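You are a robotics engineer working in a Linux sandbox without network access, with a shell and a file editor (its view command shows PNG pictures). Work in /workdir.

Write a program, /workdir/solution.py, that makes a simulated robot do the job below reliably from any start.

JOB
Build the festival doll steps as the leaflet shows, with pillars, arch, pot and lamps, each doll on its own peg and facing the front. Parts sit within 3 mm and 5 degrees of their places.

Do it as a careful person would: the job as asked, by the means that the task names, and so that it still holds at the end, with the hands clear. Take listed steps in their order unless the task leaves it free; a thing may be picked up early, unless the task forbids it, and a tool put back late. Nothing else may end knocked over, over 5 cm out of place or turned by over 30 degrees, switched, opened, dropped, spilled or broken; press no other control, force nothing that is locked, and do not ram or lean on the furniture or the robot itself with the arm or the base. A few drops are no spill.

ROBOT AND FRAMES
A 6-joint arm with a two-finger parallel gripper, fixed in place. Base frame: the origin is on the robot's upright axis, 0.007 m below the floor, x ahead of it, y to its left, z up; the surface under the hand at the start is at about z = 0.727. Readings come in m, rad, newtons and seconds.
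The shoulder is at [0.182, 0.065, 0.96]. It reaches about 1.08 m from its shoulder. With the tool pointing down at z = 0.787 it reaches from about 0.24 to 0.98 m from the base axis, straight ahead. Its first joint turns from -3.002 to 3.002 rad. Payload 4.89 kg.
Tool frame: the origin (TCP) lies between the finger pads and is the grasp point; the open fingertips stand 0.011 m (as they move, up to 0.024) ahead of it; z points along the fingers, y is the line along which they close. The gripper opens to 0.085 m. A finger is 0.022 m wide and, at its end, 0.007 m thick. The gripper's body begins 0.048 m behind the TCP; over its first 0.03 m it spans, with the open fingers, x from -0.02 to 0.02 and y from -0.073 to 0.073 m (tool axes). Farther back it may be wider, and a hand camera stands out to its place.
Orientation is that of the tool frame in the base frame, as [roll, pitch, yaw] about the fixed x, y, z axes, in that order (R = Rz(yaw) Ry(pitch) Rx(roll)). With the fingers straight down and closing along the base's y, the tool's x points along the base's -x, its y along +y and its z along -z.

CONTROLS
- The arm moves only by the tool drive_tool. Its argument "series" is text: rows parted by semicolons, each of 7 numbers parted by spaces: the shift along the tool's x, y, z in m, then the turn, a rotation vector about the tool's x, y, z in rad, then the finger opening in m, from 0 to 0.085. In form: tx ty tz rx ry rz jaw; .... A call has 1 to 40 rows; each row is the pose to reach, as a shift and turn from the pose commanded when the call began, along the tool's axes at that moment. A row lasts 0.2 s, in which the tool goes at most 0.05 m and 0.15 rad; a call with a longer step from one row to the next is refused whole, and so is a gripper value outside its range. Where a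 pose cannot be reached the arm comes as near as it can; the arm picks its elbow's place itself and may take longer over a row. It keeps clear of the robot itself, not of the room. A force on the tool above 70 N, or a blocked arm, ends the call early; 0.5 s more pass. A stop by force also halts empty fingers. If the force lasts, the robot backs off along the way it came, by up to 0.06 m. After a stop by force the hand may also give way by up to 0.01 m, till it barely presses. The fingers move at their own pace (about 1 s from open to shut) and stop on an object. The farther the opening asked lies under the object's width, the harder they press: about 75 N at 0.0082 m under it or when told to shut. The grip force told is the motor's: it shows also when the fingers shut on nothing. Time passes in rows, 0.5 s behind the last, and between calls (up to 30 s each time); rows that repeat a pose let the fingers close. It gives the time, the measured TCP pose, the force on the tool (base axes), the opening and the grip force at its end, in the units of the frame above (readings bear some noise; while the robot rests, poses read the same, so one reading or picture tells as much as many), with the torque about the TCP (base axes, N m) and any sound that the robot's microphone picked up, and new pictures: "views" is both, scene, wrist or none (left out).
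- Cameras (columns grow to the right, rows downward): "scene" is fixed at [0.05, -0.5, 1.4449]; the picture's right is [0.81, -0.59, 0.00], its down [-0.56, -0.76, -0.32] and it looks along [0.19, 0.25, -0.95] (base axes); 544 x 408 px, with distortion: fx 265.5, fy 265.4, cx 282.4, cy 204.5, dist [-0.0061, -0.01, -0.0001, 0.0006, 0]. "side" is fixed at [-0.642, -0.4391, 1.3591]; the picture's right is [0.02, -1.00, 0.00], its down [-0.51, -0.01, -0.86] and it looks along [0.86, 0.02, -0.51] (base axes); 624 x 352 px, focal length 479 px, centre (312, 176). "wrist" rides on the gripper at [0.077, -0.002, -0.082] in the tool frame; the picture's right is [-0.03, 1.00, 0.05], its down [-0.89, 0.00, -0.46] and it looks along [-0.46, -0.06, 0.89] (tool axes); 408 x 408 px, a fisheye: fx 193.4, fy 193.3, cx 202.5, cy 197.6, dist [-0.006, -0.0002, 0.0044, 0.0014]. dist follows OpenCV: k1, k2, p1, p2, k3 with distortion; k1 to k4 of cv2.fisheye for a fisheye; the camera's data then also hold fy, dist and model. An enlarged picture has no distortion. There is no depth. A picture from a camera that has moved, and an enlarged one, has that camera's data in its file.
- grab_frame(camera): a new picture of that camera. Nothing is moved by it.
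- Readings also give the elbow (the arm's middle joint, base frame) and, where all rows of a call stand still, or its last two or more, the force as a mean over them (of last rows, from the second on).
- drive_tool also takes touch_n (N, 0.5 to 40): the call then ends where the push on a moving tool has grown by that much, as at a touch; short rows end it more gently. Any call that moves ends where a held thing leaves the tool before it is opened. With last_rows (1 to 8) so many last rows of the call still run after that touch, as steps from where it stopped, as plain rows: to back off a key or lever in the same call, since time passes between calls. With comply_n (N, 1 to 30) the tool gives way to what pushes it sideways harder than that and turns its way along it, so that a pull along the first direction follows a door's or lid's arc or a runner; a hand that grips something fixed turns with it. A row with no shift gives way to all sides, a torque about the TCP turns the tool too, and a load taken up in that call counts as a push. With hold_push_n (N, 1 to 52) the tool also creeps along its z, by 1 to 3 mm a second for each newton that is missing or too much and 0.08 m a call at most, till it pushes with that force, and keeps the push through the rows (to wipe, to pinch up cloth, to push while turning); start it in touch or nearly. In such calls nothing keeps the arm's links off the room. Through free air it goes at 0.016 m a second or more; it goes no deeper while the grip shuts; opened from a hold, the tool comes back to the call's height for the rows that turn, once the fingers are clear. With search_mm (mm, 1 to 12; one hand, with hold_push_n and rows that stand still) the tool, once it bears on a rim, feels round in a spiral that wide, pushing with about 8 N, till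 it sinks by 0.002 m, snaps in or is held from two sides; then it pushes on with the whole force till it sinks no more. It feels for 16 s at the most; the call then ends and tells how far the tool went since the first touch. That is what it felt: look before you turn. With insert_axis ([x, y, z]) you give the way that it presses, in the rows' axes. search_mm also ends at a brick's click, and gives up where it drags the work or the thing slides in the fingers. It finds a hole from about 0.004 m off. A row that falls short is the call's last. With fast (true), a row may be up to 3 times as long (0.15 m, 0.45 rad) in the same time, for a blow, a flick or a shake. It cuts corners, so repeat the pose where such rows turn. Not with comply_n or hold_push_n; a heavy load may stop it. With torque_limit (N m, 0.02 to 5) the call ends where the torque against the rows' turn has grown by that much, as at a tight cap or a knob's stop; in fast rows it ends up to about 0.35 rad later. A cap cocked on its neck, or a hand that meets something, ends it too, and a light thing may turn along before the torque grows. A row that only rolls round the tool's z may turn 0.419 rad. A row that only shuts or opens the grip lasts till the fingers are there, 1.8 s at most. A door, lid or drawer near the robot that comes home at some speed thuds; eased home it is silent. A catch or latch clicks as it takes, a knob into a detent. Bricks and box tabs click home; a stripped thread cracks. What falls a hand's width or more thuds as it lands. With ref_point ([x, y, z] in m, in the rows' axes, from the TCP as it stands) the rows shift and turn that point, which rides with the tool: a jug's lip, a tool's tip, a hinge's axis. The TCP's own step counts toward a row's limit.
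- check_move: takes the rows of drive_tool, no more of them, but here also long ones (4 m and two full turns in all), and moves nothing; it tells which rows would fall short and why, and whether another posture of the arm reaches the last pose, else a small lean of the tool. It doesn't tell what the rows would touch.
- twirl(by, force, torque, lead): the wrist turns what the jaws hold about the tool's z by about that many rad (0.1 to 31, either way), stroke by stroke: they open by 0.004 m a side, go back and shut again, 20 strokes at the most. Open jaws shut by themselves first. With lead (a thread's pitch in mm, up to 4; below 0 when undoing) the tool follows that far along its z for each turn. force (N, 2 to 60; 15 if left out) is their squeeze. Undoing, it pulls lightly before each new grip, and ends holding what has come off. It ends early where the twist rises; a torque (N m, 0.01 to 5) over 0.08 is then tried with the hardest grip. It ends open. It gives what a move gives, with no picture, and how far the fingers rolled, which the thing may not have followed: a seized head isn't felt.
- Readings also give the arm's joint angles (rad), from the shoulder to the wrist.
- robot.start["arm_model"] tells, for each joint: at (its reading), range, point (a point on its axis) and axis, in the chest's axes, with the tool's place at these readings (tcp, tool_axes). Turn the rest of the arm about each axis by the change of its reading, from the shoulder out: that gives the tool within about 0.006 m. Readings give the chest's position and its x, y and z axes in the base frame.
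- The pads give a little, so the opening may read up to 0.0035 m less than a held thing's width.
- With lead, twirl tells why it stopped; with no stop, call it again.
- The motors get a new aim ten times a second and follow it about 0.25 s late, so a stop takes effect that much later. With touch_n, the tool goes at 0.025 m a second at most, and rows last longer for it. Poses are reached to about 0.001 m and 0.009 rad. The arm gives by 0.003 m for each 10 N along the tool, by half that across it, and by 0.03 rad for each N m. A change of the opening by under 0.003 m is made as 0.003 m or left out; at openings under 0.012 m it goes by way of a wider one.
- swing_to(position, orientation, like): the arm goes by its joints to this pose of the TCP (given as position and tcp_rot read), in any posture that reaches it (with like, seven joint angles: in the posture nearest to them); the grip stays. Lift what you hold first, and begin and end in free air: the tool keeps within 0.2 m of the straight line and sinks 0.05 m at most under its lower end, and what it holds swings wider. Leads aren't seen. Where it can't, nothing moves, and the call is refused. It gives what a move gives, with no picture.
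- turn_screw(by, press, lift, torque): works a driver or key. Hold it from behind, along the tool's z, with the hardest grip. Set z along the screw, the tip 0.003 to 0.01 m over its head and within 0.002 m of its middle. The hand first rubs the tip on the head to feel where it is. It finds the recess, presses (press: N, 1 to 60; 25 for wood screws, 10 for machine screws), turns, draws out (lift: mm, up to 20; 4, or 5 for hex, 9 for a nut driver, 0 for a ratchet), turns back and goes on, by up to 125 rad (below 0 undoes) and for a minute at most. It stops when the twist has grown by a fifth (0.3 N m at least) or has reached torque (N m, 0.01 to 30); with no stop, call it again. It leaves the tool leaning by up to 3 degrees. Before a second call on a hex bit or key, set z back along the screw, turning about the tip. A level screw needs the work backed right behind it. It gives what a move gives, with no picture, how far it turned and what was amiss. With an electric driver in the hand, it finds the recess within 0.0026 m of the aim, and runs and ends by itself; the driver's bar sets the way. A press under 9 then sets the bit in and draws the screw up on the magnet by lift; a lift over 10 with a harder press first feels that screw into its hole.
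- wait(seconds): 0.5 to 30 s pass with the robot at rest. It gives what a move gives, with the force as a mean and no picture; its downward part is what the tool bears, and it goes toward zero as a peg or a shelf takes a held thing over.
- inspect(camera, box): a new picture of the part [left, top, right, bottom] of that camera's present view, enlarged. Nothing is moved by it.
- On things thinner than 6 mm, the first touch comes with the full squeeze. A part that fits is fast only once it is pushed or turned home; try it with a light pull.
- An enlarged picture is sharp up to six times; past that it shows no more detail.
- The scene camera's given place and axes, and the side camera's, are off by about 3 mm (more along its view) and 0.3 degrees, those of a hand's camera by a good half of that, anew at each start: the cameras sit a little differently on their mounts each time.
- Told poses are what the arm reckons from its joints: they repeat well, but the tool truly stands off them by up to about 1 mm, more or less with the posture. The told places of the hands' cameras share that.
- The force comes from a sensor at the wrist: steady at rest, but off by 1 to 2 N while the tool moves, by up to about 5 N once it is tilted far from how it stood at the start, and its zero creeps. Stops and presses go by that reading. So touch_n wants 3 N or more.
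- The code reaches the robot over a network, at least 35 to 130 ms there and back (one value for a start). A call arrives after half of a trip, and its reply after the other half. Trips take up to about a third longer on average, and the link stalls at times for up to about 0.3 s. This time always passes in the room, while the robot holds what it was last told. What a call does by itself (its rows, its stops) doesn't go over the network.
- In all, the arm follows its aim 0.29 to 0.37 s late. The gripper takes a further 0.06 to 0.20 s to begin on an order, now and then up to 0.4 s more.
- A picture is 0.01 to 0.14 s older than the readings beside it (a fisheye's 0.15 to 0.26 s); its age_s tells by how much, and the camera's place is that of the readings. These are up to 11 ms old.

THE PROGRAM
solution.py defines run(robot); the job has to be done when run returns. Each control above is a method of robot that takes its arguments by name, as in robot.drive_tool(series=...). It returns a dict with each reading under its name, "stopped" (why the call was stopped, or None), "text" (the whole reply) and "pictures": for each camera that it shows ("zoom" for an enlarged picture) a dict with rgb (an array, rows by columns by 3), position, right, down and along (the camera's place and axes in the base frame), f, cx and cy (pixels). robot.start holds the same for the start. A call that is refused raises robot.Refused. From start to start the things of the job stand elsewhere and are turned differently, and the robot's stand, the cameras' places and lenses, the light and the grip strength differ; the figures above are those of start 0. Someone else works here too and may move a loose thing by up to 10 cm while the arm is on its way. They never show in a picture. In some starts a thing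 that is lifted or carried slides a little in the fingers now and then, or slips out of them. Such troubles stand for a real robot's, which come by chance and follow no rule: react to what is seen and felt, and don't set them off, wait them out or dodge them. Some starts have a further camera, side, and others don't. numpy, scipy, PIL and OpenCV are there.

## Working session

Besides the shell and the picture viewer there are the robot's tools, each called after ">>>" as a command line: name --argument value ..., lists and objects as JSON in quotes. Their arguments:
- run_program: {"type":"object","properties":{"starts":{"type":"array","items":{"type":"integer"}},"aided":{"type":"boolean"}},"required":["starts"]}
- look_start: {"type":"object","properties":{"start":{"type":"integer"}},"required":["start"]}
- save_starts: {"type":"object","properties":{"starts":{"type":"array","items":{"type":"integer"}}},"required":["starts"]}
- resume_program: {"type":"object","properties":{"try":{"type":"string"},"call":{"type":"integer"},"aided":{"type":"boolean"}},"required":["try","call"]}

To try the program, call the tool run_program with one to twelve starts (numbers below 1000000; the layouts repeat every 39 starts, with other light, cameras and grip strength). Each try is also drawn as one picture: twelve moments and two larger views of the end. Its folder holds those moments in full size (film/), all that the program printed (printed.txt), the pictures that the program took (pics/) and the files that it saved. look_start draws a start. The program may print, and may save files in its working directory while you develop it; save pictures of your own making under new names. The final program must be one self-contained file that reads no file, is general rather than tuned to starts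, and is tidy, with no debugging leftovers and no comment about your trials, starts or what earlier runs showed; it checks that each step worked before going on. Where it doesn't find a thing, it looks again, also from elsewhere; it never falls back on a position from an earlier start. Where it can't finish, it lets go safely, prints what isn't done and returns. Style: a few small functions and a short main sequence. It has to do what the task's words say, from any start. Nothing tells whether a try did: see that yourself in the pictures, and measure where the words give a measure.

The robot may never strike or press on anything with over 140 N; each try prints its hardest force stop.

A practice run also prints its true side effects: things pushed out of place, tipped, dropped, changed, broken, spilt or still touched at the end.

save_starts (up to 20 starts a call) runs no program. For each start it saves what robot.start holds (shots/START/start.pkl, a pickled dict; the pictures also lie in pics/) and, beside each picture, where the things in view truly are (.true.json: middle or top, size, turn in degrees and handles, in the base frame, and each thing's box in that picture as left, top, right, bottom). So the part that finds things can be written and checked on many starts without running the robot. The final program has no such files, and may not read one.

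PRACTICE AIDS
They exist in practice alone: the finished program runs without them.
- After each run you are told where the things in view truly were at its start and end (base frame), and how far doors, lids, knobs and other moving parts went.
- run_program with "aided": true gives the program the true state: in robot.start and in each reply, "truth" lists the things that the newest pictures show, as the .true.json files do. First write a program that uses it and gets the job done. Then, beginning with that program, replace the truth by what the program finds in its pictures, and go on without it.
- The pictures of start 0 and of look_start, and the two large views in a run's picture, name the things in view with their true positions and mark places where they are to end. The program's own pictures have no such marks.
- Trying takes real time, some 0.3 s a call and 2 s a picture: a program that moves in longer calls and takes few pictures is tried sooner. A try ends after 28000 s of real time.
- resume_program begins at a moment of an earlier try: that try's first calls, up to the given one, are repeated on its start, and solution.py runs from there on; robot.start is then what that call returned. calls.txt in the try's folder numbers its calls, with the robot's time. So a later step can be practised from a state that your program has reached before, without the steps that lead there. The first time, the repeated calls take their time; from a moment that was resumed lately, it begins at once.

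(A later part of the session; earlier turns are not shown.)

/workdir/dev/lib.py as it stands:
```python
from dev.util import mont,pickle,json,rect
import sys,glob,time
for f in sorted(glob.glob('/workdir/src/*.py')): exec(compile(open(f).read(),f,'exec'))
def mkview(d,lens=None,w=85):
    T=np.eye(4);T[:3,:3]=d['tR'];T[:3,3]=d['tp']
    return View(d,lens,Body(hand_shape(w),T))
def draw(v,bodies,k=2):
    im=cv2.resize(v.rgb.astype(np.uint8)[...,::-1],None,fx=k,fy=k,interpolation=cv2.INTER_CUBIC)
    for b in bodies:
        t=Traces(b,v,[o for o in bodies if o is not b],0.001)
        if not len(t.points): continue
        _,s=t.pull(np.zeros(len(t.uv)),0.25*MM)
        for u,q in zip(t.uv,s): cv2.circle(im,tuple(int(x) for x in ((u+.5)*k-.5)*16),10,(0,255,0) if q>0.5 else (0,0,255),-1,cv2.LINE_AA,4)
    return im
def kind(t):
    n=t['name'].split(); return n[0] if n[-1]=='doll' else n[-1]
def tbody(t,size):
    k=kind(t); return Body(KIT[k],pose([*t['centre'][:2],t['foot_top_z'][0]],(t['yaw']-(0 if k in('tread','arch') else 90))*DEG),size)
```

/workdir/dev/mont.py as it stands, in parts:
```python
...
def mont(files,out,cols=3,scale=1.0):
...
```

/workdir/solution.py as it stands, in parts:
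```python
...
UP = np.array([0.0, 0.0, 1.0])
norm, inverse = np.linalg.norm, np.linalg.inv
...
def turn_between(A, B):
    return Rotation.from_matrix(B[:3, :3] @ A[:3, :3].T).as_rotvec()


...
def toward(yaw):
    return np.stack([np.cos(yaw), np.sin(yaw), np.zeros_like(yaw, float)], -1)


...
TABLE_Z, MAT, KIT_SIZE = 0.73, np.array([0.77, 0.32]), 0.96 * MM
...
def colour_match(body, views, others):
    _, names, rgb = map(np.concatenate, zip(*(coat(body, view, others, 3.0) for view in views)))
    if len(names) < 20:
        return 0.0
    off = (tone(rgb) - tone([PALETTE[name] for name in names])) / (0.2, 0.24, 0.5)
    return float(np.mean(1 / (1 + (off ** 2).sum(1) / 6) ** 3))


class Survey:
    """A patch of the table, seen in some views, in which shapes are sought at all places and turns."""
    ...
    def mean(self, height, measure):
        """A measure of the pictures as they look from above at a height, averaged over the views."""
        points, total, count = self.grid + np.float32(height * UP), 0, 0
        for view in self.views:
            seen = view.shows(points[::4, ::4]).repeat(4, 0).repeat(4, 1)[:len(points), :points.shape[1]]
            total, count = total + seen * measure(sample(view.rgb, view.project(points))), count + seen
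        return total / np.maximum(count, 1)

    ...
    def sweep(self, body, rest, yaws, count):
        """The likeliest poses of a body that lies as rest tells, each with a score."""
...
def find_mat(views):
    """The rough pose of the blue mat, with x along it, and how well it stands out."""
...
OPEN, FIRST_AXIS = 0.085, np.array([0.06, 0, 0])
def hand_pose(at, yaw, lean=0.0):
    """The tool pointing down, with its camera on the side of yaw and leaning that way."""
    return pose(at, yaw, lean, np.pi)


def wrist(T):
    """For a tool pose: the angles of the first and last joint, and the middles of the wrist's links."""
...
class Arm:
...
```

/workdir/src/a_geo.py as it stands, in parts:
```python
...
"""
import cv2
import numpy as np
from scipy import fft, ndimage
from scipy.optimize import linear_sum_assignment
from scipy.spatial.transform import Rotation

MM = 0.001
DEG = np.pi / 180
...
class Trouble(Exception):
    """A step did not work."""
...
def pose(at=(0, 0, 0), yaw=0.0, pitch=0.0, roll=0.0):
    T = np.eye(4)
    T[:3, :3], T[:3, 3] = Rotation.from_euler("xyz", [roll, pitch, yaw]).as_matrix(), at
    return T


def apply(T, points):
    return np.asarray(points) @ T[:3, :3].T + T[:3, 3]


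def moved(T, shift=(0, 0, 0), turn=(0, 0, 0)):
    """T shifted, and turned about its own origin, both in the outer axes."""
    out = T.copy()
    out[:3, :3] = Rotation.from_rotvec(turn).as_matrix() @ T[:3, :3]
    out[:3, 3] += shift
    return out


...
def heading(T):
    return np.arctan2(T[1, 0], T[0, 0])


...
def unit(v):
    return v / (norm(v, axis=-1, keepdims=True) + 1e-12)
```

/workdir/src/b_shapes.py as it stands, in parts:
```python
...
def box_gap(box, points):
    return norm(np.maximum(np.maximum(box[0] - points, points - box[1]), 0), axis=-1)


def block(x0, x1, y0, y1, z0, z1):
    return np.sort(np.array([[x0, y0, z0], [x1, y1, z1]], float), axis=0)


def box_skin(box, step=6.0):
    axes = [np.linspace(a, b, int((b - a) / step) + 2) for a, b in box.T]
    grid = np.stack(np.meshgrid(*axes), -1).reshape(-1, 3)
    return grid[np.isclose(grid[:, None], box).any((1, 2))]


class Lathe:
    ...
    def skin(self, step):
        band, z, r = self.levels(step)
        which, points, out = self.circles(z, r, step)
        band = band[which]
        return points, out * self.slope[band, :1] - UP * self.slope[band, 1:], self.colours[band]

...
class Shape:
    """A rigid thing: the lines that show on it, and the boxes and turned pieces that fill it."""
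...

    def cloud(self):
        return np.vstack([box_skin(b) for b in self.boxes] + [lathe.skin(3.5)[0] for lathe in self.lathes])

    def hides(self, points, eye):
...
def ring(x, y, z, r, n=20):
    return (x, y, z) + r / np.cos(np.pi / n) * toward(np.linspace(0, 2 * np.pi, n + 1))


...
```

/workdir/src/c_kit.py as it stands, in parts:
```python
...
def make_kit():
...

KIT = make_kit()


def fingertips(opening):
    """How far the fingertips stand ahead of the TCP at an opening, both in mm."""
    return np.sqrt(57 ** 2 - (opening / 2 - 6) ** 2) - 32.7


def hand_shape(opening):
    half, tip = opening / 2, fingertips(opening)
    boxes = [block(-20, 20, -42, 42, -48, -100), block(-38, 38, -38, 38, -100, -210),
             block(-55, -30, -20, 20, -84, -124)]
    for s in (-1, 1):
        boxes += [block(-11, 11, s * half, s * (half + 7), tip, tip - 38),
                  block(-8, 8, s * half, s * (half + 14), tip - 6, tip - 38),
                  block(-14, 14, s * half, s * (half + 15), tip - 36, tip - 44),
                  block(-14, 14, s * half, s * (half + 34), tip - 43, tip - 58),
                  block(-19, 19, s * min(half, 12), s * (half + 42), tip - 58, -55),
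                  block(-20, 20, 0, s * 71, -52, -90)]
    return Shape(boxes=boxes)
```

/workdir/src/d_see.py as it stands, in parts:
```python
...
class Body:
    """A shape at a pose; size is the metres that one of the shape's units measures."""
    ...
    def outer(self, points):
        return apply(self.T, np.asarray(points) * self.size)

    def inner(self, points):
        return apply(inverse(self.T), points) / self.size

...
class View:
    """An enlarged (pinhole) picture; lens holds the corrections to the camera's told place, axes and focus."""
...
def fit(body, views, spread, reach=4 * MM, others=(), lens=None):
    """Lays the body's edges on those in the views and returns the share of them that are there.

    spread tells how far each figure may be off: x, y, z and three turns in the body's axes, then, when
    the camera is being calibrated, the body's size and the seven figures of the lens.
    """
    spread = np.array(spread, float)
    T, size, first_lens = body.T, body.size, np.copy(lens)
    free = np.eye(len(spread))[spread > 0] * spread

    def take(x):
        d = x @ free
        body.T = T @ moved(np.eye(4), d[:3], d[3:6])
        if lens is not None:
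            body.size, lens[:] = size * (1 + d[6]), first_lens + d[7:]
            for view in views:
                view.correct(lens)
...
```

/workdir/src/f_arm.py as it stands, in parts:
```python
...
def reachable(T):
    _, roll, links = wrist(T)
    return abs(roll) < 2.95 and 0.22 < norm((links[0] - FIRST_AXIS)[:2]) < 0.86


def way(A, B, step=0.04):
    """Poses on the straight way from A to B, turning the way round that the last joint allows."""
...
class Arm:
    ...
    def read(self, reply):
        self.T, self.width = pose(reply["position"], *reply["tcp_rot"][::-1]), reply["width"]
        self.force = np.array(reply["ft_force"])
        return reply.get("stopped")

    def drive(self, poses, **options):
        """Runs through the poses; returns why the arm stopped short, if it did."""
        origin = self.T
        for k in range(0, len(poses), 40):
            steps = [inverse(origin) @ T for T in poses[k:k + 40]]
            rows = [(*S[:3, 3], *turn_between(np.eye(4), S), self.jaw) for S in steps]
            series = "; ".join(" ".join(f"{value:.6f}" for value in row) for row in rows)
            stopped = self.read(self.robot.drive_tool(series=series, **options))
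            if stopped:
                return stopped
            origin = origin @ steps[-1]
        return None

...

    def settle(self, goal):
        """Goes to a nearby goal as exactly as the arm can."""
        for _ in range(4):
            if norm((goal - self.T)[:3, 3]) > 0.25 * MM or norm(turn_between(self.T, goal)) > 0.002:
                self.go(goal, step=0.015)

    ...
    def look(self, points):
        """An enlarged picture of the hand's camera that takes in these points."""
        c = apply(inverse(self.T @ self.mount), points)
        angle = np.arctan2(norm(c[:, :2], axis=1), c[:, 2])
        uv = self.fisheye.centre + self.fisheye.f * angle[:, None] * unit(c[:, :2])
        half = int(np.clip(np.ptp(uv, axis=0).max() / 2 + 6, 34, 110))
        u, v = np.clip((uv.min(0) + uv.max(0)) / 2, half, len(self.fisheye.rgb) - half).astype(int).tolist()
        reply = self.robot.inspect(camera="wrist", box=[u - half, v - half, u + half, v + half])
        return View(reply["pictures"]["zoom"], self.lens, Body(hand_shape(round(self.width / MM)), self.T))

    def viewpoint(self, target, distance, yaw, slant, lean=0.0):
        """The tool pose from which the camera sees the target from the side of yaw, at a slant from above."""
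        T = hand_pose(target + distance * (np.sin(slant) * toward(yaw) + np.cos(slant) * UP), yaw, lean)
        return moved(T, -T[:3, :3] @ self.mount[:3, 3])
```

View /workdir/v/a.png

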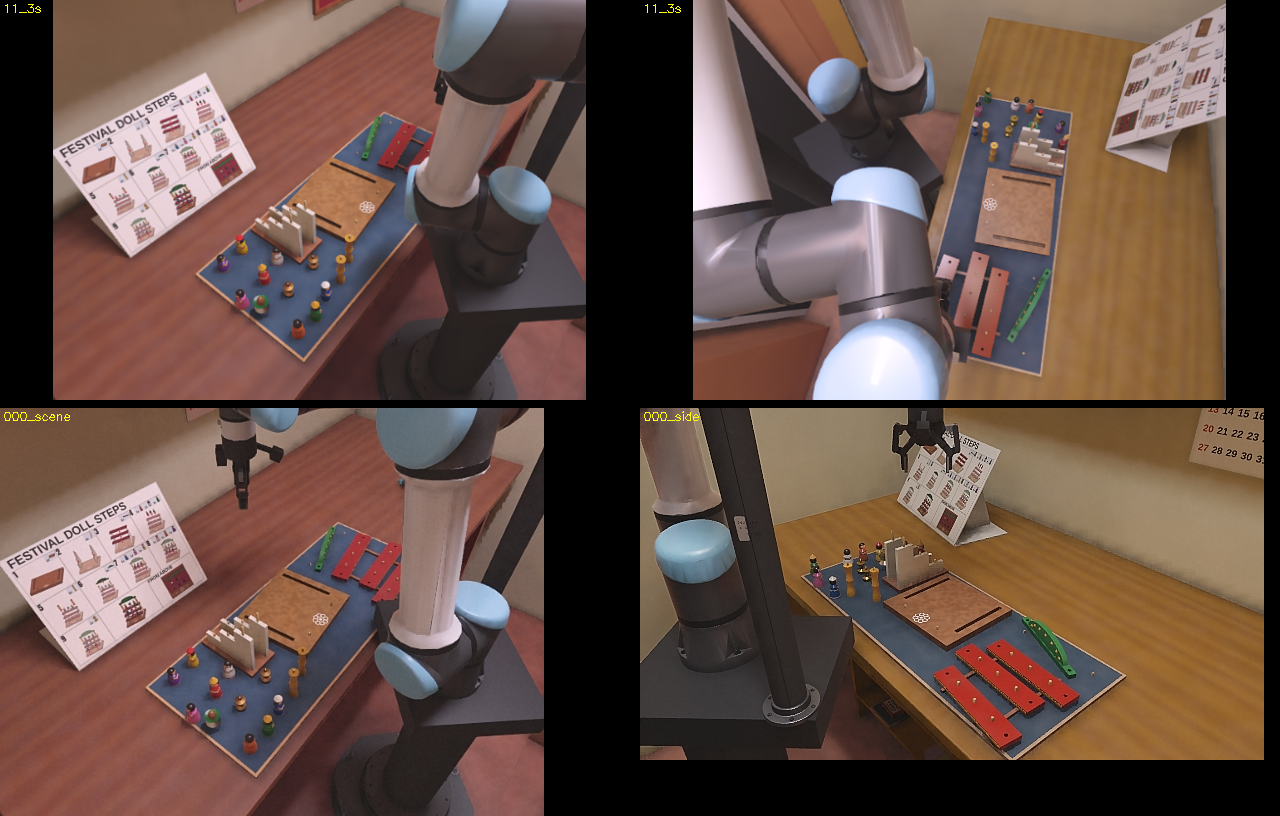

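```bash
cd /workdir && cat > dev/p2.py <<'EOF'
def run(robot):
    arm = Arm(robot)
    def ok(q,r,z,dy):
        b=q+np.arcsin(0.134/r); T=hand_pose(FIRST_AXIS+r*toward(b)+UP*z,q+np.pi+dy)
        S=inverse(arm.T)@T
        o=robot.check_move(series=' '.join('%f'%v for v in (*S[:3,3],*turn_between(np.eye(4),S),0.085)))
        return 'would fall short' not in o, o['text']
    print(ok(-1,.4,.9,0))
    for z in (0.76,0.9,1.08):
        out=[]
        for r in (0.26,0.33,0.42,0.55,0.7):
            lo,hi=-2.3,-1.4
            for _ in range(6):
                m=(lo+hi)/2
                if ok(m,r,z,-1.)[0]: hi=m
                else: lo=m
            out.append(round(hi,2))
        print(z,out)
    for z in (0.77,0.85,0.95,1.08):
        out=[]
        for q in (-1.5,-1.1,-0.7,-0.2,0.4):
            lo,hi=0.15,0.4
            for _ in range(5):
                m=(lo+hi)/2
                if ok(q,m,z,0.5)[0]: hi=m
                else: lo=m
            out.append(round(hi,2))
        print(z,out)
EOF
cat src/*.py dev/p2.py > solution.py
cat > dev/t3.py <<'EOF'
from dev.lib import *
for i in range(39):
    t=json.load(open(f'shots/{i}/pics/000_scene.true.json'))['things']
    q=sorted([(round(float(wrist(hand_pose(x['centre'],0))[0]),2),kind(x)[0]) for x in t])[:2]
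    r=min([(round(float(norm((x['centre']-FIRST_AXIS)[:2])),2),kind(x)[:3]) for x in t])
    print(i,*[a for b in q for a in b],*r,end=' | ')
EOF
python3 -m dev.t3
```

```text
0 -2.04 t -1.87 t 0.31 blu | 1 -1.92 t -1.71 t 0.37 pil | 2 -2.02 t -1.87 t 0.3 pil | 3 -1.94 t -1.82 t 0.31 pil | 4 -1.16 t -1.0 t 0.34 tre | 5 -1.82 t -1.61 t 0.4 pil | 6 -1.95 t -1.78 t 0.36 pil | 7 -1.7 t -1.52 t 0.35 tre | 8 -1.68 t -1.56 t 0.41 pil | 9 -1.74 t -1.52 t 0.44 pil | 10 -1.94 t -1.79 t 0.32 pil | 11 -1.76 t -1.59 t 0.43 tre | 12 -1.78 t -1.62 t 0.37 pil | 13 -1.68 t -1.52 t 0.38 tre | 14 -1.9 t -1.74 t 0.33 pil | 15 -1.68 t -1.48 t 0.39 tre | 16 -1.33 t -1.11 t 0.3 tre | 17 -1.93 t -1.66 t 0.37 pil | 18 -1.95 t -1.74 t 0.35 pil | 19 -2.01 t -1.82 t 0.27 pil | 20 -1.92 t -1.78 t 0.4 pil | 21 -1.78 t -1.56 t 0.4 pil | 22 -1.91 t -1.75 t 0.38 pil | 23 -1.78 t -1.57 t 0.43 pil | 24 -1.93 t -1.78 t 0.31 pil | 25 -1.92 t -1.79 t 0.32 pil | 26 -1.71 t -1.58 t 0.42 tre | 27 -1.87 t -1.74 t 0.35 tre | 28 -2.0 t -1.84 t 0.3 pil | 29 -1.82 t -1.66 t 0.37 tre | 30 -1.62 t -1.52 t 0.41 tre | 31 -1.36 t -1.18 t 0.29 pil | 32 -1.66 t -1.42 t 0.37 tre | 33 -1.7 t -1.51 t 0.35 tre | 34 -1.81 t -1.68 t 0.31 tre | 35 -1.75 t -1.59 t 0.39 pil | 36 -1.97 t -1.85 t 0.35 yel | 37 -1.31 t -1.15 t 0.32 pil | 38 -1.64 t -1.5 t 0.41 pil | 
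```

>>> run_program --starts '[0]' --aided true

```text
start 0: the program ran to its end; ended at 11 s after 191 calls; force stops 0; side effects: none; picture: runs/011_start0/film.png
truly, at the start (base frame, m): doll steps plinth middle [0.28, -0.407, 0.748], turned -137.0 degrees; white stepped side middle [0.415, -0.337, 0.805], turned 41.0 degrees; white stepped side middle [0.45, -0.307, 0.805], turned 41.0 degrees; red tread middle [-0.026, -0.464, 0.751], turned 34.0 degrees; red tread middle [0.045, -0.508, 0.751], turned 38.0 degrees; red tread middle [0.062, -0.572, 0.751], turned 38.0 degrees; gold pillar middle [0.325, -0.237, 0.781], turned -53.0 degrees; gold pillar middle [0.346, -0.172, 0.781], turned 162.0 degrees; green arch middle [0.15, -0.618, 0.757], turned -160.0 degrees; white doll middle [0.502, -0.132, 0.758], turned 115.0 degrees; orange doll middle [0.529, -0.169, 0.761], turned -24.0 degrees; purple doll middle [0.557, -0.283, 0.758], turned -154.0 degrees; blue doll middle [0.337, -0.134, 0.763], turned 67.0 degrees; pink doll middle [0.389, -0.081, 0.762], turned 27.0 degrees; yellow doll middle [0.526, -0.216, 0.763], turned 94.0 degrees; red doll middle [0.525, -0.329, 0.767], turned -129.0 degrees
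truly, at the end (base frame, m): doll steps plinth middle [0.28, -0.407, 0.748], turned -137.0 degrees; white stepped side middle [0.415, -0.337, 0.805], turned 41.0 degrees; white stepped side middle [0.45, -0.307, 0.805], turned 41.0 degrees; red tread middle [-0.026, -0.464, 0.751], turned 34.0 degrees; red tread middle [0.045, -0.508, 0.751], turned 38.0 degrees; red tread middle [0.062, -0.572, 0.751], turned 38.0 degrees; gold pillar middle [0.325, -0.237, 0.781], turned -53.0 degrees; gold pillar middle [0.346, -0.172, 0.781], turned 162.0 degrees; green arch middle [0.15, -0.618, 0.757], turned -160.0 degrees; white doll middle [0.502, -0.132, 0.758], turned 115.0 degrees; orange doll middle [0.529, -0.169, 0.761], turned -24.0 degrees; purple doll middle [0.557, -0.283, 0.758], turned -154.0 degrees; blue doll middle [0.337, -0.134, 0.763], turned 67.0 degrees; pink doll middle [0.389, -0.081, 0.762], turned 27.0 degrees; yellow doll middle [0.526, -0.216, 0.763], turned 94.0 degrees; red doll middle [0.525, -0.329, 0.767], turned -129.0 degrees
(True, 'every row is in reach')
0.76 [-1.4, -1.86, -1.95, -1.93, -2.05]
0.9 [-2.13, -1.91, -1.89, -1.95, -1.96]
1.08 [-2.13, -1.91, -1.86, -1.99, -1.92]
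0.77 [0.28, 0.28, 0.28, 0.28, 0.31]
0.85 [0.23, 0.23, 0.23, 0.23, 0.26]
0.95 [0.18, 0.18, 0.18, 0.2, 0.24]
1.08 [0.16, 0.16, 0.16, 0.16, 0.18]
```

```bash
cd /workdir && cat >> dev/lib.py <<'EOF'
def load9(s,run='009'):
    S=pickle.load(open(f'runs/{run}_start{s}/data.pkl','rb'))
    S['t']=json.load(open(f'shots/{s}/pics/000_scene.true.json'))['things']
    S['V']=lambda tag,lens:[View(p,lens,Body(hand_shape(w/MM),T)) for g,p,T,w in S['pics'] if g in tag]
    return S
EOF
cat > dev/t3.py <<'EOF'
from dev.lib import *
np.set_printoptions(precision=2,suppress=True,linewidth=200)
for s in (5,9,17,35,22,12):
    S=load9(s); size=S['t'][0]['size'][0]/240; tb=tbody(S['t'][0],size)
    for tags,sf in ((('survey',),0),(('cal',),0),(('survey','cal'),0),(('survey','cal'),.01)):
        lens=np.zeros(7); b=Body(tb.shape,moved(tb.T,(.001,-.001,.002)),size*1.01); t0=time.time()
        for _ in range(2): q=fit(b,S['V'](tags,lens),[3*MM,3*MM,5*MM,0,0,.02,0.02,3*MM,3*MM,3*MM,.004,.004,.004,sf],5*MM,lens=lens)
        print(s,tags,'q %.2f'%q,'dpos',(b.T-tb.T)[:3,3]/MM,'size %.4f %.4f'%(b.size/MM,size/MM),'lens',lens/MM,'%.1f'%(time.time()-t0))
print(S['t'][0])
vs=S['V'](('survey','cal'),lens)
mont([draw(v,[b],1) for v in vs],'v/a.png',5,.9)
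EOF
python3 -m dev.t3
```

```text
5 ('survey',) q 0.89 dpos [  7.74 -13.28  -3.94] size 0.9725 0.9708 lens [-2.52  9.22 12.52 -3.62 -2.7   1.3   0.  ] 0.2
5 ('cal',) q 0.91 dpos [-0.07 -0.33 -2.47] size 1.0703 0.9708 lens [ -0.34  10.18 -23.76   5.01   0.18  -4.47   0.  ] 0.2
5 ('survey', 'cal') q 0.90 dpos [-0.01 -0.36 -0.16] size 0.9719 0.9708 lens [ 1.4  -0.97  2.36 -1.71 -2.84  0.98  0.  ] 0.4
5 ('survey', 'cal') q 0.90 dpos [-0.03 -0.34 -0.09] size 0.9717 0.9708 lens [ 1.37 -0.77  2.98 -1.07 -2.77  0.98 -2.27] 0.4
9 ('survey',) q 0.91 dpos [ 5.73 15.05 -5.31] size 0.9407 0.9417 lens [12.35 -9.59  1.04 -1.47  2.7  -1.36  0.  ] 0.2
9 ('cal',) q 0.94 dpos [-1.29  0.29  0.29] size 0.9473 0.9417 lens [-2.    0.53 -2.28 -0.38  2.66 -4.29  0.  ] 0.2
9 ('survey', 'cal') q 0.93 dpos [-1.24  0.32  0.44] size 0.9401 0.9417 lens [-2.14 -0.58 -0.18 -1.22  2.1  -1.48  0.  ] 0.4
9 ('survey', 'cal') q 0.93 dpos [-1.23  0.29  0.36] size 0.9404 0.9417 lens [-2.15 -0.82 -0.96 -1.99  2.14 -1.48  2.81] 0.4
17 ('survey',) q 0.90 dpos [-1.65 -0.87 -1.47] size 0.9428 0.9417 lens [-1.43 -3.01 -1.9  -1.32  2.78 -0.59  0.  ] 0.2
17 ('cal',) q 0.89 dpos [ 0.31 -1.09  1.09] size 0.9130 0.9417 lens [ 0.34 -1.64  5.4   3.43  3.33 -1.26  0.  ] 0.2
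17 ('survey', 'cal') q 0.89 dpos [ 0.39 -0.98  0.59] size 0.9421 0.9417 lens [ 0.45 -0.35 -3.03 -0.31  2.   -0.77  0.  ] 0.4
17 ('survey', 'cal') q 0.89 dpos [ 0.39 -0.99  0.63] size 0.9421 0.9417 lens [ 0.43 -0.34 -2.98 -0.32  2.03 -0.76 -0.3 ] 0.4
35 ('survey',) q 0.83 dpos [  5.37  -0.44 -18.31] size 0.9348 0.9333 lens [-0.4  -6.71 17.57 -1.36 -2.49 -0.36  0.  ] 0.2
35 ('cal',) q 0.88 dpos [ 0.17  0.84 -0.31] size 0.9301 0.9333 lens [-2.6   0.22  1.03  4.65 -0.69 -3.37  0.  ] 0.2
35 ('survey', 'cal') q 0.86 dpos [ 0.31  0.86 -0.33] size 0.9337 0.9333 lens [-2.27 -0.8  -0.15  0.65 -3.1  -0.61  0.  ] 0.5
35 ('survey', 'cal') q 0.86 dpos [ 0.3   0.88 -0.23] size 0.9335 0.9333 lens [-2.24 -0.49  0.89  1.61 -3.2  -0.61 -3.94] 0.5
22 ('survey',) q 0.94 dpos [ 1.89 -1.24  4.38] size 0.9429 0.9458 lens [ 1.    2.22  0.21 -1.08 -2.61  2.56  0.  ] 0.2
22 ('cal',) q 0.94 dpos [-0.02  0.63 -0.42] size 0.9874 0.9458 lens [  0.47   3.18 -10.06   2.55  -0.2   -1.59   0.  ] 0.2
22 ('survey', 'cal') q 0.94 dpos [0.07 0.61 0.54] size 0.9424 0.9458 lens [ 1.25 -1.35  2.64 -0.23 -2.97  2.49  0.  ] 0.5
22 ('survey', 'cal') q 0.94 dpos [0.07 0.6  0.51] size 0.9425 0.9458 lens [ 1.26 -1.48  2.21 -0.66 -3.    2.48  1.52] 0.5
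12 ('survey',) q 0.92 dpos [-6.03  0.23 -8.73] size 0.9892 0.9917 lens [-3.48 -8.92  3.39  0.48 -4.   -1.03  0.  ] 0.2
12 ('cal',) q 0.95 dpos [-0.91 -0.24  0.4 ] size 0.9840 0.9917 lens [ 0.11 -1.28 -1.56  2.36 -3.6  -0.79  0.  ] 0.2
12 ('survey', 'cal') q 0.94 dpos [-0.93 -0.23  0.32] size 0.9889 0.9917 lens [ 0.31 -1.48 -2.91  0.68 -3.9  -0.97  0.  ] 0.5
12 ('survey', 'cal') q 0.94 dpos [-0.93 -0.23  0.33] size 0.9889 0.9917 lens [ 0.31 -1.46 -2.85  0.74 -3.91 -0.96 -0.22] 0.5
{'name': 'doll steps plinth', 'centre': [0.392, -0.326, 0.749], 'size': [0.238, 0.213, 0.026], 'yaw': -126.0, 'tilt': 0, 'foot_top_z': [0.736, 0.762], 'box': [283, 177, 402, 269]}
```

View /workdir/v/a.png

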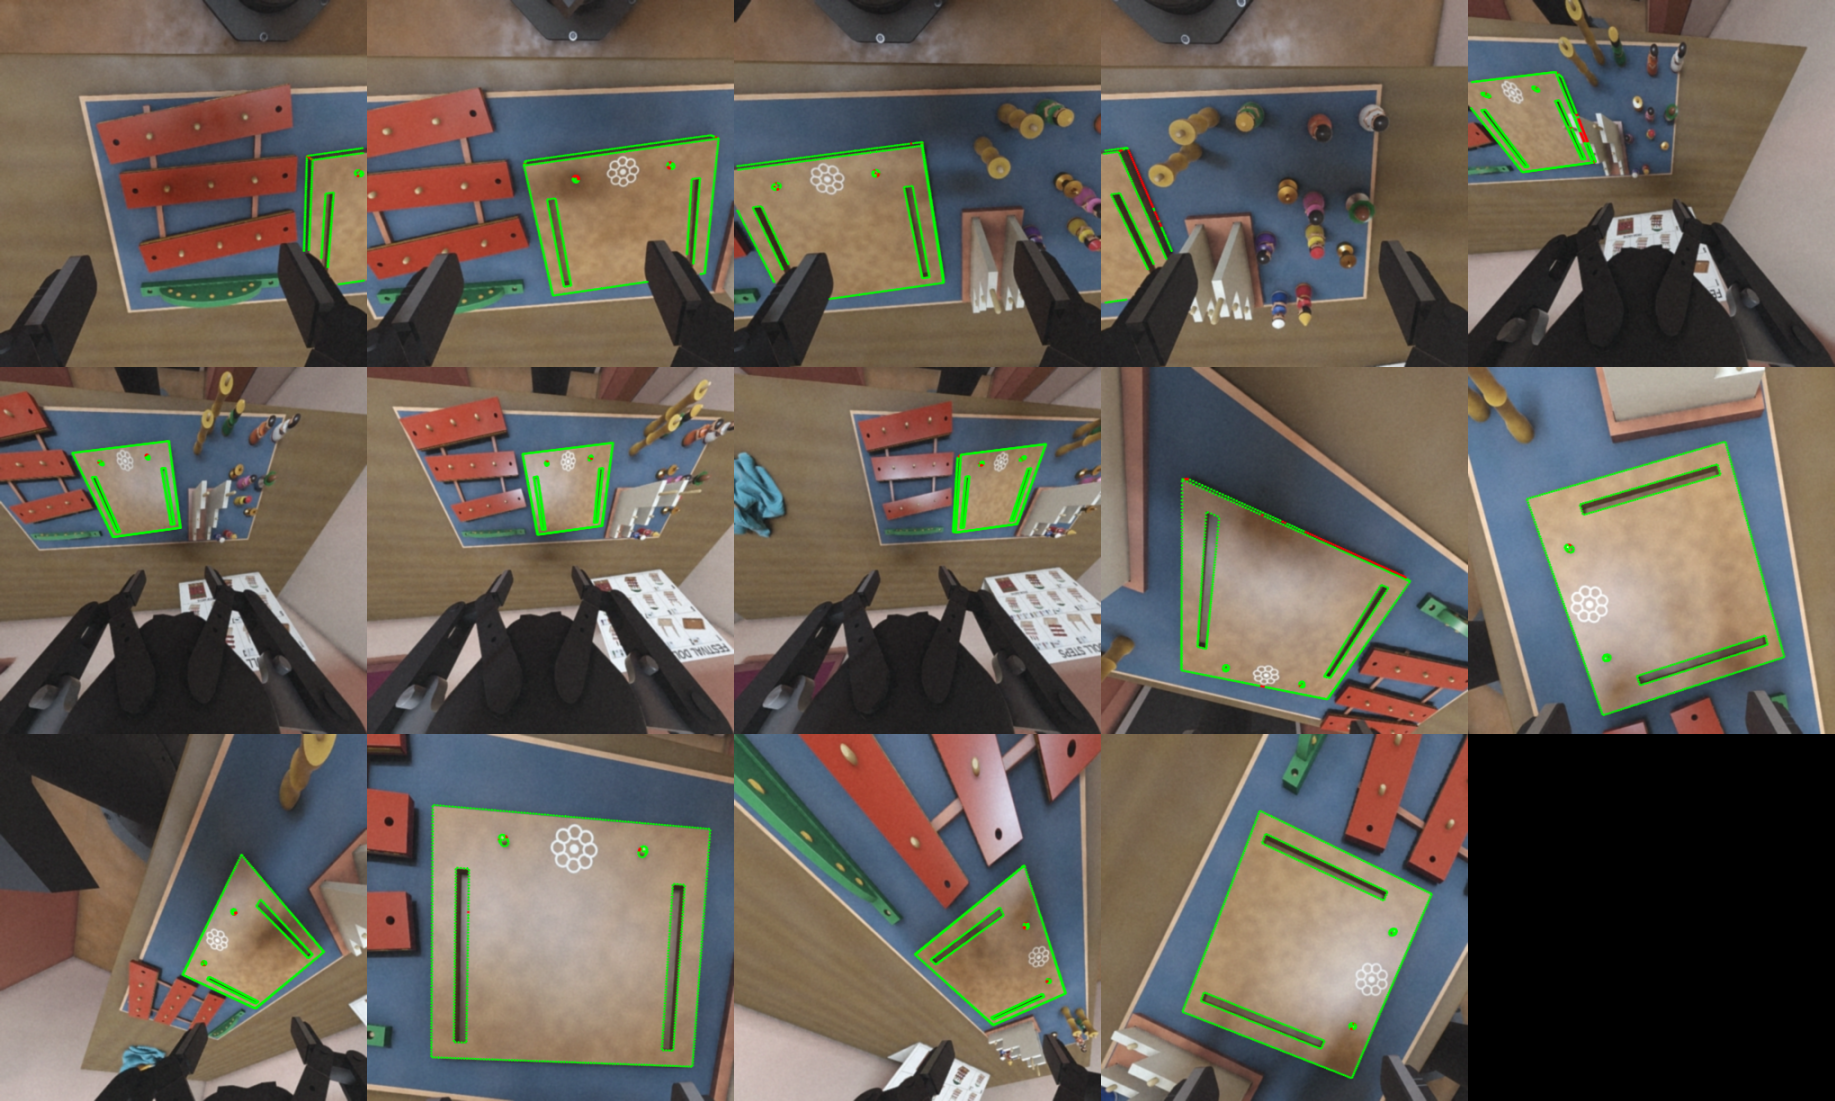

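```bash
cd /workdir && python3 - <<'EOF'
import re
def sub(f,a,b):
    s=open(f).read(); assert a in s,(f,a); open(f,'w').write(s.replace(a,b,1))
sub('src/a_geo.py','import cv2\n','from functools import cache, cached_property\n\nimport cv2\n')
sub('src/a_geo.py','from scipy.spatial.transform','from scipy.spatial.distance import cdist\nfrom scipy.spatial.transform')
sub('src/b_shapes.py','''    def cloud(self):
        return np.vstack([box_skin(b) for b in self.boxes] + [lathe.skin(3.5)[0] for lathe in self.lathes])
''','''    @cached_property
    def cloud(self):
        return np.vstack([box_skin(b) for b in self.boxes] + [lathe.skin(3.5)[0] for lathe in self.lathes])

    @cached_property
    def corners(self):
        return np.vstack([box_skin(b, np.inf) for b in self.solids])

    def gap(self, points):
        """How near the points come, counted up to 30 mm."""
        near = points[box_gap(self.box, points) < 30]
        return min(box_gap(box, near).min(initial=30) for box in self.solids)
''')
sub('src/c_kit.py','''def hand_shape(opening):
    half, tip = opening / 2, fingertips(opening)
    boxes = [block(-20, 20, -42, 42, -48, -100), block(-38, 38, -38, 38, -100, -210),
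             block(-55, -30, -20, 20, -84, -124)]
''','''@cache
def hand_shape(opening, camera=False):
    half, tip = opening / 2, fingertips(opening)
    boxes = [block(-20, 20, -42, 42, -48, -100), block(-38, 38, -38, 38, -100, -210),
             block(-55, -30, -20, 20, -84, -124)]
    if camera:
        boxes += [block(56, 104, -22, 22, -76, -125), block(30, 90, -20, 20, -100, -150)]
''')
sub('src/c_kit.py','''KIT = make_kit()
''','''KIT = make_kit()
COUNTS = {"side": 2, "tread": 3, "pillar": 2, "lamp": 2}
RACK = Shape(boxes=[block(-85, 85, a, b, 0, 12) for a, b in ((-44, -33), (-19, 19), (33, 44))])
LEAFLET_ROOM = Shape(boxes=[block(-250, 450, -1, 0, 0, 320)])
''')
s=open('src/f_arm.py').read()
a=s.index('        c = apply(inverse(self.T @ self.mount), points)'); b=s.index('        return View(reply')
s=s[:a]+'''        c = apply(inverse(self.T @ self.mount), points)
        flat = np.clip(c[:, :2] / np.maximum(c[:, 2:], 0.01), -1, 1)
        half = np.clip(0.55 * np.ptp(flat, axis=0).max(), 0.17, 0.85)
        ends = np.clip((flat.min(0) + flat.max(0)) / 2, half - 1, 1 - half) + [[-half], [half]]
        box = self.fisheye.centre + self.fisheye.f * np.arctan(norm(ends, axis=1))[:, None] * unit(ends)
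        reply = self.robot.inspect(camera="wrist", box=box.round().astype(int).ravel().tolist())
'''+s[b:]
s=s.replace('''    _, roll, links = wrist(T)
    return abs(roll) < 2.95 and 0.22 < norm((links[0] - FIRST_AXIS)[:2]) < 0.86
''','''    """Whether the pose is within the joints' ranges and keeps the forearm off the robot's mast."""
    swing, roll, links = wrist(T)
    return swing > -1.84 and abs(roll) < 2.95 and 0.22 < norm((links[0] - FIRST_AXIS)[:2]) < 0.86
''')
a=s.index('    def drive(self'); b=s.index('    def settle(')
s=s[:a]+'''    def series(self, origin, poses):
        steps = [inverse(origin) @ T for T in poses]
        rows = [(*S[:3, 3], *turn_between(np.eye(4), S), self.jaw) for S in steps]
        return "; ".join(" ".join(f"{value:.6f}" for value in row) for row in rows)

    def route(self, goals, step=0.04):
        return [T for A, B in zip((self.T, *goals), goals) for T in way(A, B, step) + [B]]

    def can_go(self, *goals):
        poses = self.route(goals)
        series = self.series(self.T, poses[::-(len(poses) // 40 + 1)][::-1])
        return "would fall short" not in self.robot.check_move(series=series)

    def drive(self, poses, **options):
        """Runs through the poses; returns why the arm stopped short, if it did."""
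        origin = self.T
        for k in range(0, len(poses), 40):
            stopped = self.read(self.robot.drive_tool(series=self.series(origin, poses[k:k + 40]), **options))
            if stopped:
                return stopped
            origin = poses[k:k + 40][-1]
        return None

    def go(self, *goals, step=0.04):
        """Goes straight from goal to goal through free air."""
        stopped = self.drive(self.route(goals, step) + [goals[-1]])
        if stopped:
            raise Trouble(f"the arm stopped: {stopped}")
        if norm((goals[-1] - self.T)[:3, 3]) > 0.01 or norm(turn_between(self.T, goals[-1])) > 0.05:
            raise Trouble("the arm fell short of its goal")

'''+s[b:]
open('src/f_arm.py','w').write(s)
sub('src/d_see.py','''    spread = np.array(spread, float)
''','''    spread = np.array(spread, float)
    spread[5] *= bool(body.shape.boxes)
''')
EOF
cat > src/g_bench.py <<'EOF'
# ---------------------------------------------------------------- what stands where

def leeway(across, up, tip, turn):
    """A spread for fit, from mm and degrees."""
    return [across * MM, across * MM, up * MM, tip * DEG, tip * DEG, turn * DEG]


class Part(Body):
    def __init__(self, name, T=None, size=KIT_SIZE):
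        super().__init__(KIT[name], T, size)
        self.name, self.seat = name, None

    def outline(self):
        return self.outer(self.shape.corners)


class Bench:
    """The parts on the mat, and the moves and looks that keep clear of them."""

    def __init__(self, robot):
        self.arm, self.mat, self.held, self.hold = Arm(robot), None, None, None
        self.parts = [Part(name) for name in KIT for _ in range(COUNTS.get(name, 1))]
        self.plinth, self.rack, self.leaflet = self.parts[0], Body(RACK), Body(LEAFLET_ROOM)

    def others(self, *skip):
        return [b for b in (self.rack, *self.parts) if b.T is not None and b not in skip]

    def cloud(self, *skip):
        return np.vstack([b.outer(b.shape.cloud) for b in (self.leaflet, *self.others(*skip))])

    def room(self, T, opening, cloud):
        """The least gap that hand and wrist leave at a pose."""
        hand, links = hand_shape(round(opening / MM), True), wrist(T)[2]
        high = cloud[cloud[:, 2] > links[:, 2].min() - 0.09]
        return min(hand.gap(apply(inverse(T), cloud) / MM) * MM, cdist(high, links).min(initial=1) - 0.055,
                   apply(T, hand.corners * MM)[:, 2].min() - self.mat[2, 3])

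    def passable(self, T, cloud):
        if self.held and self.held.shape.gap(apply(inverse(T @ self.hold), cloud) / self.held.size) < 15:
            return False
        return self.room(T, self.arm.width, cloud) > 15 * MM

    def route(self, goal):
        """Up, across at the lowest free height, and down to the goal; None if the arm can't."""
        start, cloud = self.arm.T, self.cloud(self.held)
        for z in np.arange(max(start[2, 3], goal[2, 3]), self.mat[2, 3] + 0.55, 0.02):
            A, B = (moved(T, (z - T[2, 3]) * UP) for T in (start, goal))
            if all(self.passable(T, cloud) for T in way(A, B, 0.025)) and self.arm.can_go(A, B, goal):
                return A, B, goal
        return None

    def travel(self, *goals):
        """Goes to the first of these goals that can be reached."""
        route = next(filter(None, map(self.route, goals)), None)
        if route is None:
            raise Trouble("there is no free way")
        self.arm.go(*route)

    def watch(self, points, yaw, slant=40 * DEG, distance=0.24, lean=0.0):
        """Looks at the points from the side of yaw, or from the nearest side that is free."""
        target, cloud = (points.min(0) + points.max(0)) / 2, self.cloud(self.held)
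        changes = [(turn, more) for turn in np.arange(-12, 12) * 15 * DEG for more in np.arange(0, 0.25, 0.04)]
        for turn, more in sorted(changes, key=lambda c: abs(c[0]) + 8 * c[1]):
            T = self.arm.viewpoint(target, distance + more, yaw + turn, slant, lean)
            if reachable(T) and self.passable(T, cloud) and (route := self.route(T)):
                self.arm.go(*route)
                return self.arm.look(points)
        raise Trouble("there is no free place to look from")

    def set_mat(self, T):
        """Takes this as the mat's pose, with y toward the robot, and leaves room for the leaflet behind it."""
        self.mat = T @ pose(yaw=np.pi * (T[:2, 1] @ T[:2, 3] > 0))
        self.leaflet.T = self.mat @ pose((0, -MAT[1] / 2 - 0.07, 0), roll=0.25)

    def scan(self, turn=0.0, lift=0.0):
        """Pictures of the whole mat, from the robot's side and from above."""
        yaw, stations = heading(self.mat) + np.pi / 2 + turn, np.array([-0.29, -0.1, 0.1, 0.29])
        return [self.watch(apply(self.mat, ring(x, 0, 0, 0.19 + lift)), yaw, slant * DEG, distance + lift, lean * DEG)
                for side, slant, distance, lean in ((1, 32, 0.38, 10), (-1, -8, 0.36, -28)) for x in side * stations]

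    def find_plinth(self, views):
        survey, found = Survey(views, self.mat, MAT + 0.14, 4 * MM), []
        for quarter in range(4):
            for _, T in survey.sweep(self.plinth, np.eye(4), (90 * quarter + np.arange(0, 90, 3)) * DEG, 1):
                plinth = Part("plinth", T)
                found.append((fit(plinth, views, leeway(5, 8, 0, 3) + [0.03] + [0] * 7, 12 * MM, lens=self.arm.lens),
                              plinth))
        quality, plinth = max(found, key=lambda f: f[0], default=(0, None))
        if quality < 0.6:
            raise Trouble("the plinth was not found")
        self.plinth.T, self.plinth.size = plinth.T, plinth.size

    def calibrate(self, views):
        """Measures the plinth from all round, and by it the kit's size and the camera's true place."""
        plinth, home = self.plinth, wrist(hand_pose(self.plinth.T[:3, 3], 0))[0] + np.pi
        more = [self.watch(plinth.outline(), home + turn * DEG, (lean + 15) * DEG, 0.3, lean * DEG)
                for turn, lean in zip(range(-135, 141, 55), (20, -20) * 3)]
        for _ in range(2):
            fit(plinth, views + more, leeway(3, 5, 0, 1) + [0.02] + [3 * MM] * 3 + [0.004] * 3 + [0], 5 * MM,
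                lens=self.arm.lens)
        for part in self.parts:
            part.size = plinth.size
        mat = find_mat(views)[1]
        self.set_mat(moved(mat, (plinth.T[2, 3] - mat[2, 3]) * UP))
        return more

    def candidates(self, survey, name):
        """Free places where the pictures show something like this part, each with a score."""
        shape, size, others = KIT[name], self.plinth.size, self.others()
        yaws = np.arange(0, 360 if name == "side" else 180, 2) * DEG if shape.boxes else [0]
        for score, T in survey.sweep(Part(name, size=size), pose(8 * size * UP * (name == "tread")), yaws, 18):
            part = Part(name, T, size)
            core = part.outer([shape.box.mean(0) * (1, 1, k) for k in (0.3, 1)])
            if all(b.shape.gap(b.inner(core)) > 3 for b in others):
                looks = (fit(part, survey.views, leeway(4, 1, 3 * (name == "tread"), 2), 6 * MM, others) ** 2
                         if shape.boxes else colour_match(part, survey.views, others))
                yield score * looks, part

    def identify(self, survey, parts):
        """Shares the likely places out among these parts."""
        found = [c for name in sorted({p.name for p in parts}) for c in self.candidates(survey, name)]
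        spots, best = [], {}
        for score, part in sorted(found, key=lambda c: -c[0]):
            at = part.T[:3, 3]
            spot = next((k for k, other in enumerate(spots) if norm(at - other) < 0.024), len(spots))
            spots += [at] * (spot == len(spots))
            best.setdefault((part.name, spot), (score, part.T))
        table = np.array([[best.get((p.name, k), (0,))[0] for k in range(len(spots))] for p in parts])
        for i, k in zip(*linear_sum_assignment(-np.log(table + 0.02))):
            if table[i, k] > 0.08:
                parts[i].T = best[parts[i].name, k][1]

    def find_parts(self, views):
        survey = Survey(views, self.mat, MAT + 0.2)
        lost = [p for p in self.parts if p.T is None]
        for kind in ("side", "tread", "arch", None):
            group = [p for p in lost if (p.name if p.shape.boxes else None) == kind]
            if group:
                self.identify(survey, group)
            sides = [p.T for p in self.parts if p.name == "side" and p.T is not None]
            if self.rack.T is None and len(sides) == 2:
                self.rack.T = moved(sides[0], (sides[1] - sides[0])[:3, 3] / 2)


EOF
cat > dev/p1.py <<'EOF'
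import pickle
def run(robot):
    bench = Bench(robot); arm=bench.arm
    pics=[]
    init=View.__init__
    def ni(s,p,*a,**k): init(s,p,*a,**k); s.raw=p
    View.__init__=ni
    bench.set_mat(find_mat([View(robot.start["pictures"]["scene"])])[1])
    views=bench.scan(); mat=bench.mat
    bench.find_plinth(views)
    more=bench.calibrate(views)
    pics=[('survey' if v in views else 'cal',v.raw,v.hand.T,0.085) for v in views+more]
    pickle.dump(dict(pics=pics,mat=mat,start=robot.start,lens=arm.lens,P=bench.plinth.T,size=bench.plinth.size,mat2=bench.mat),open('data.pkl','wb'))
EOF
cat src/*.py dev/p1.py > solution.py; python3 -c "import solution"
```

```text
(no output)
```

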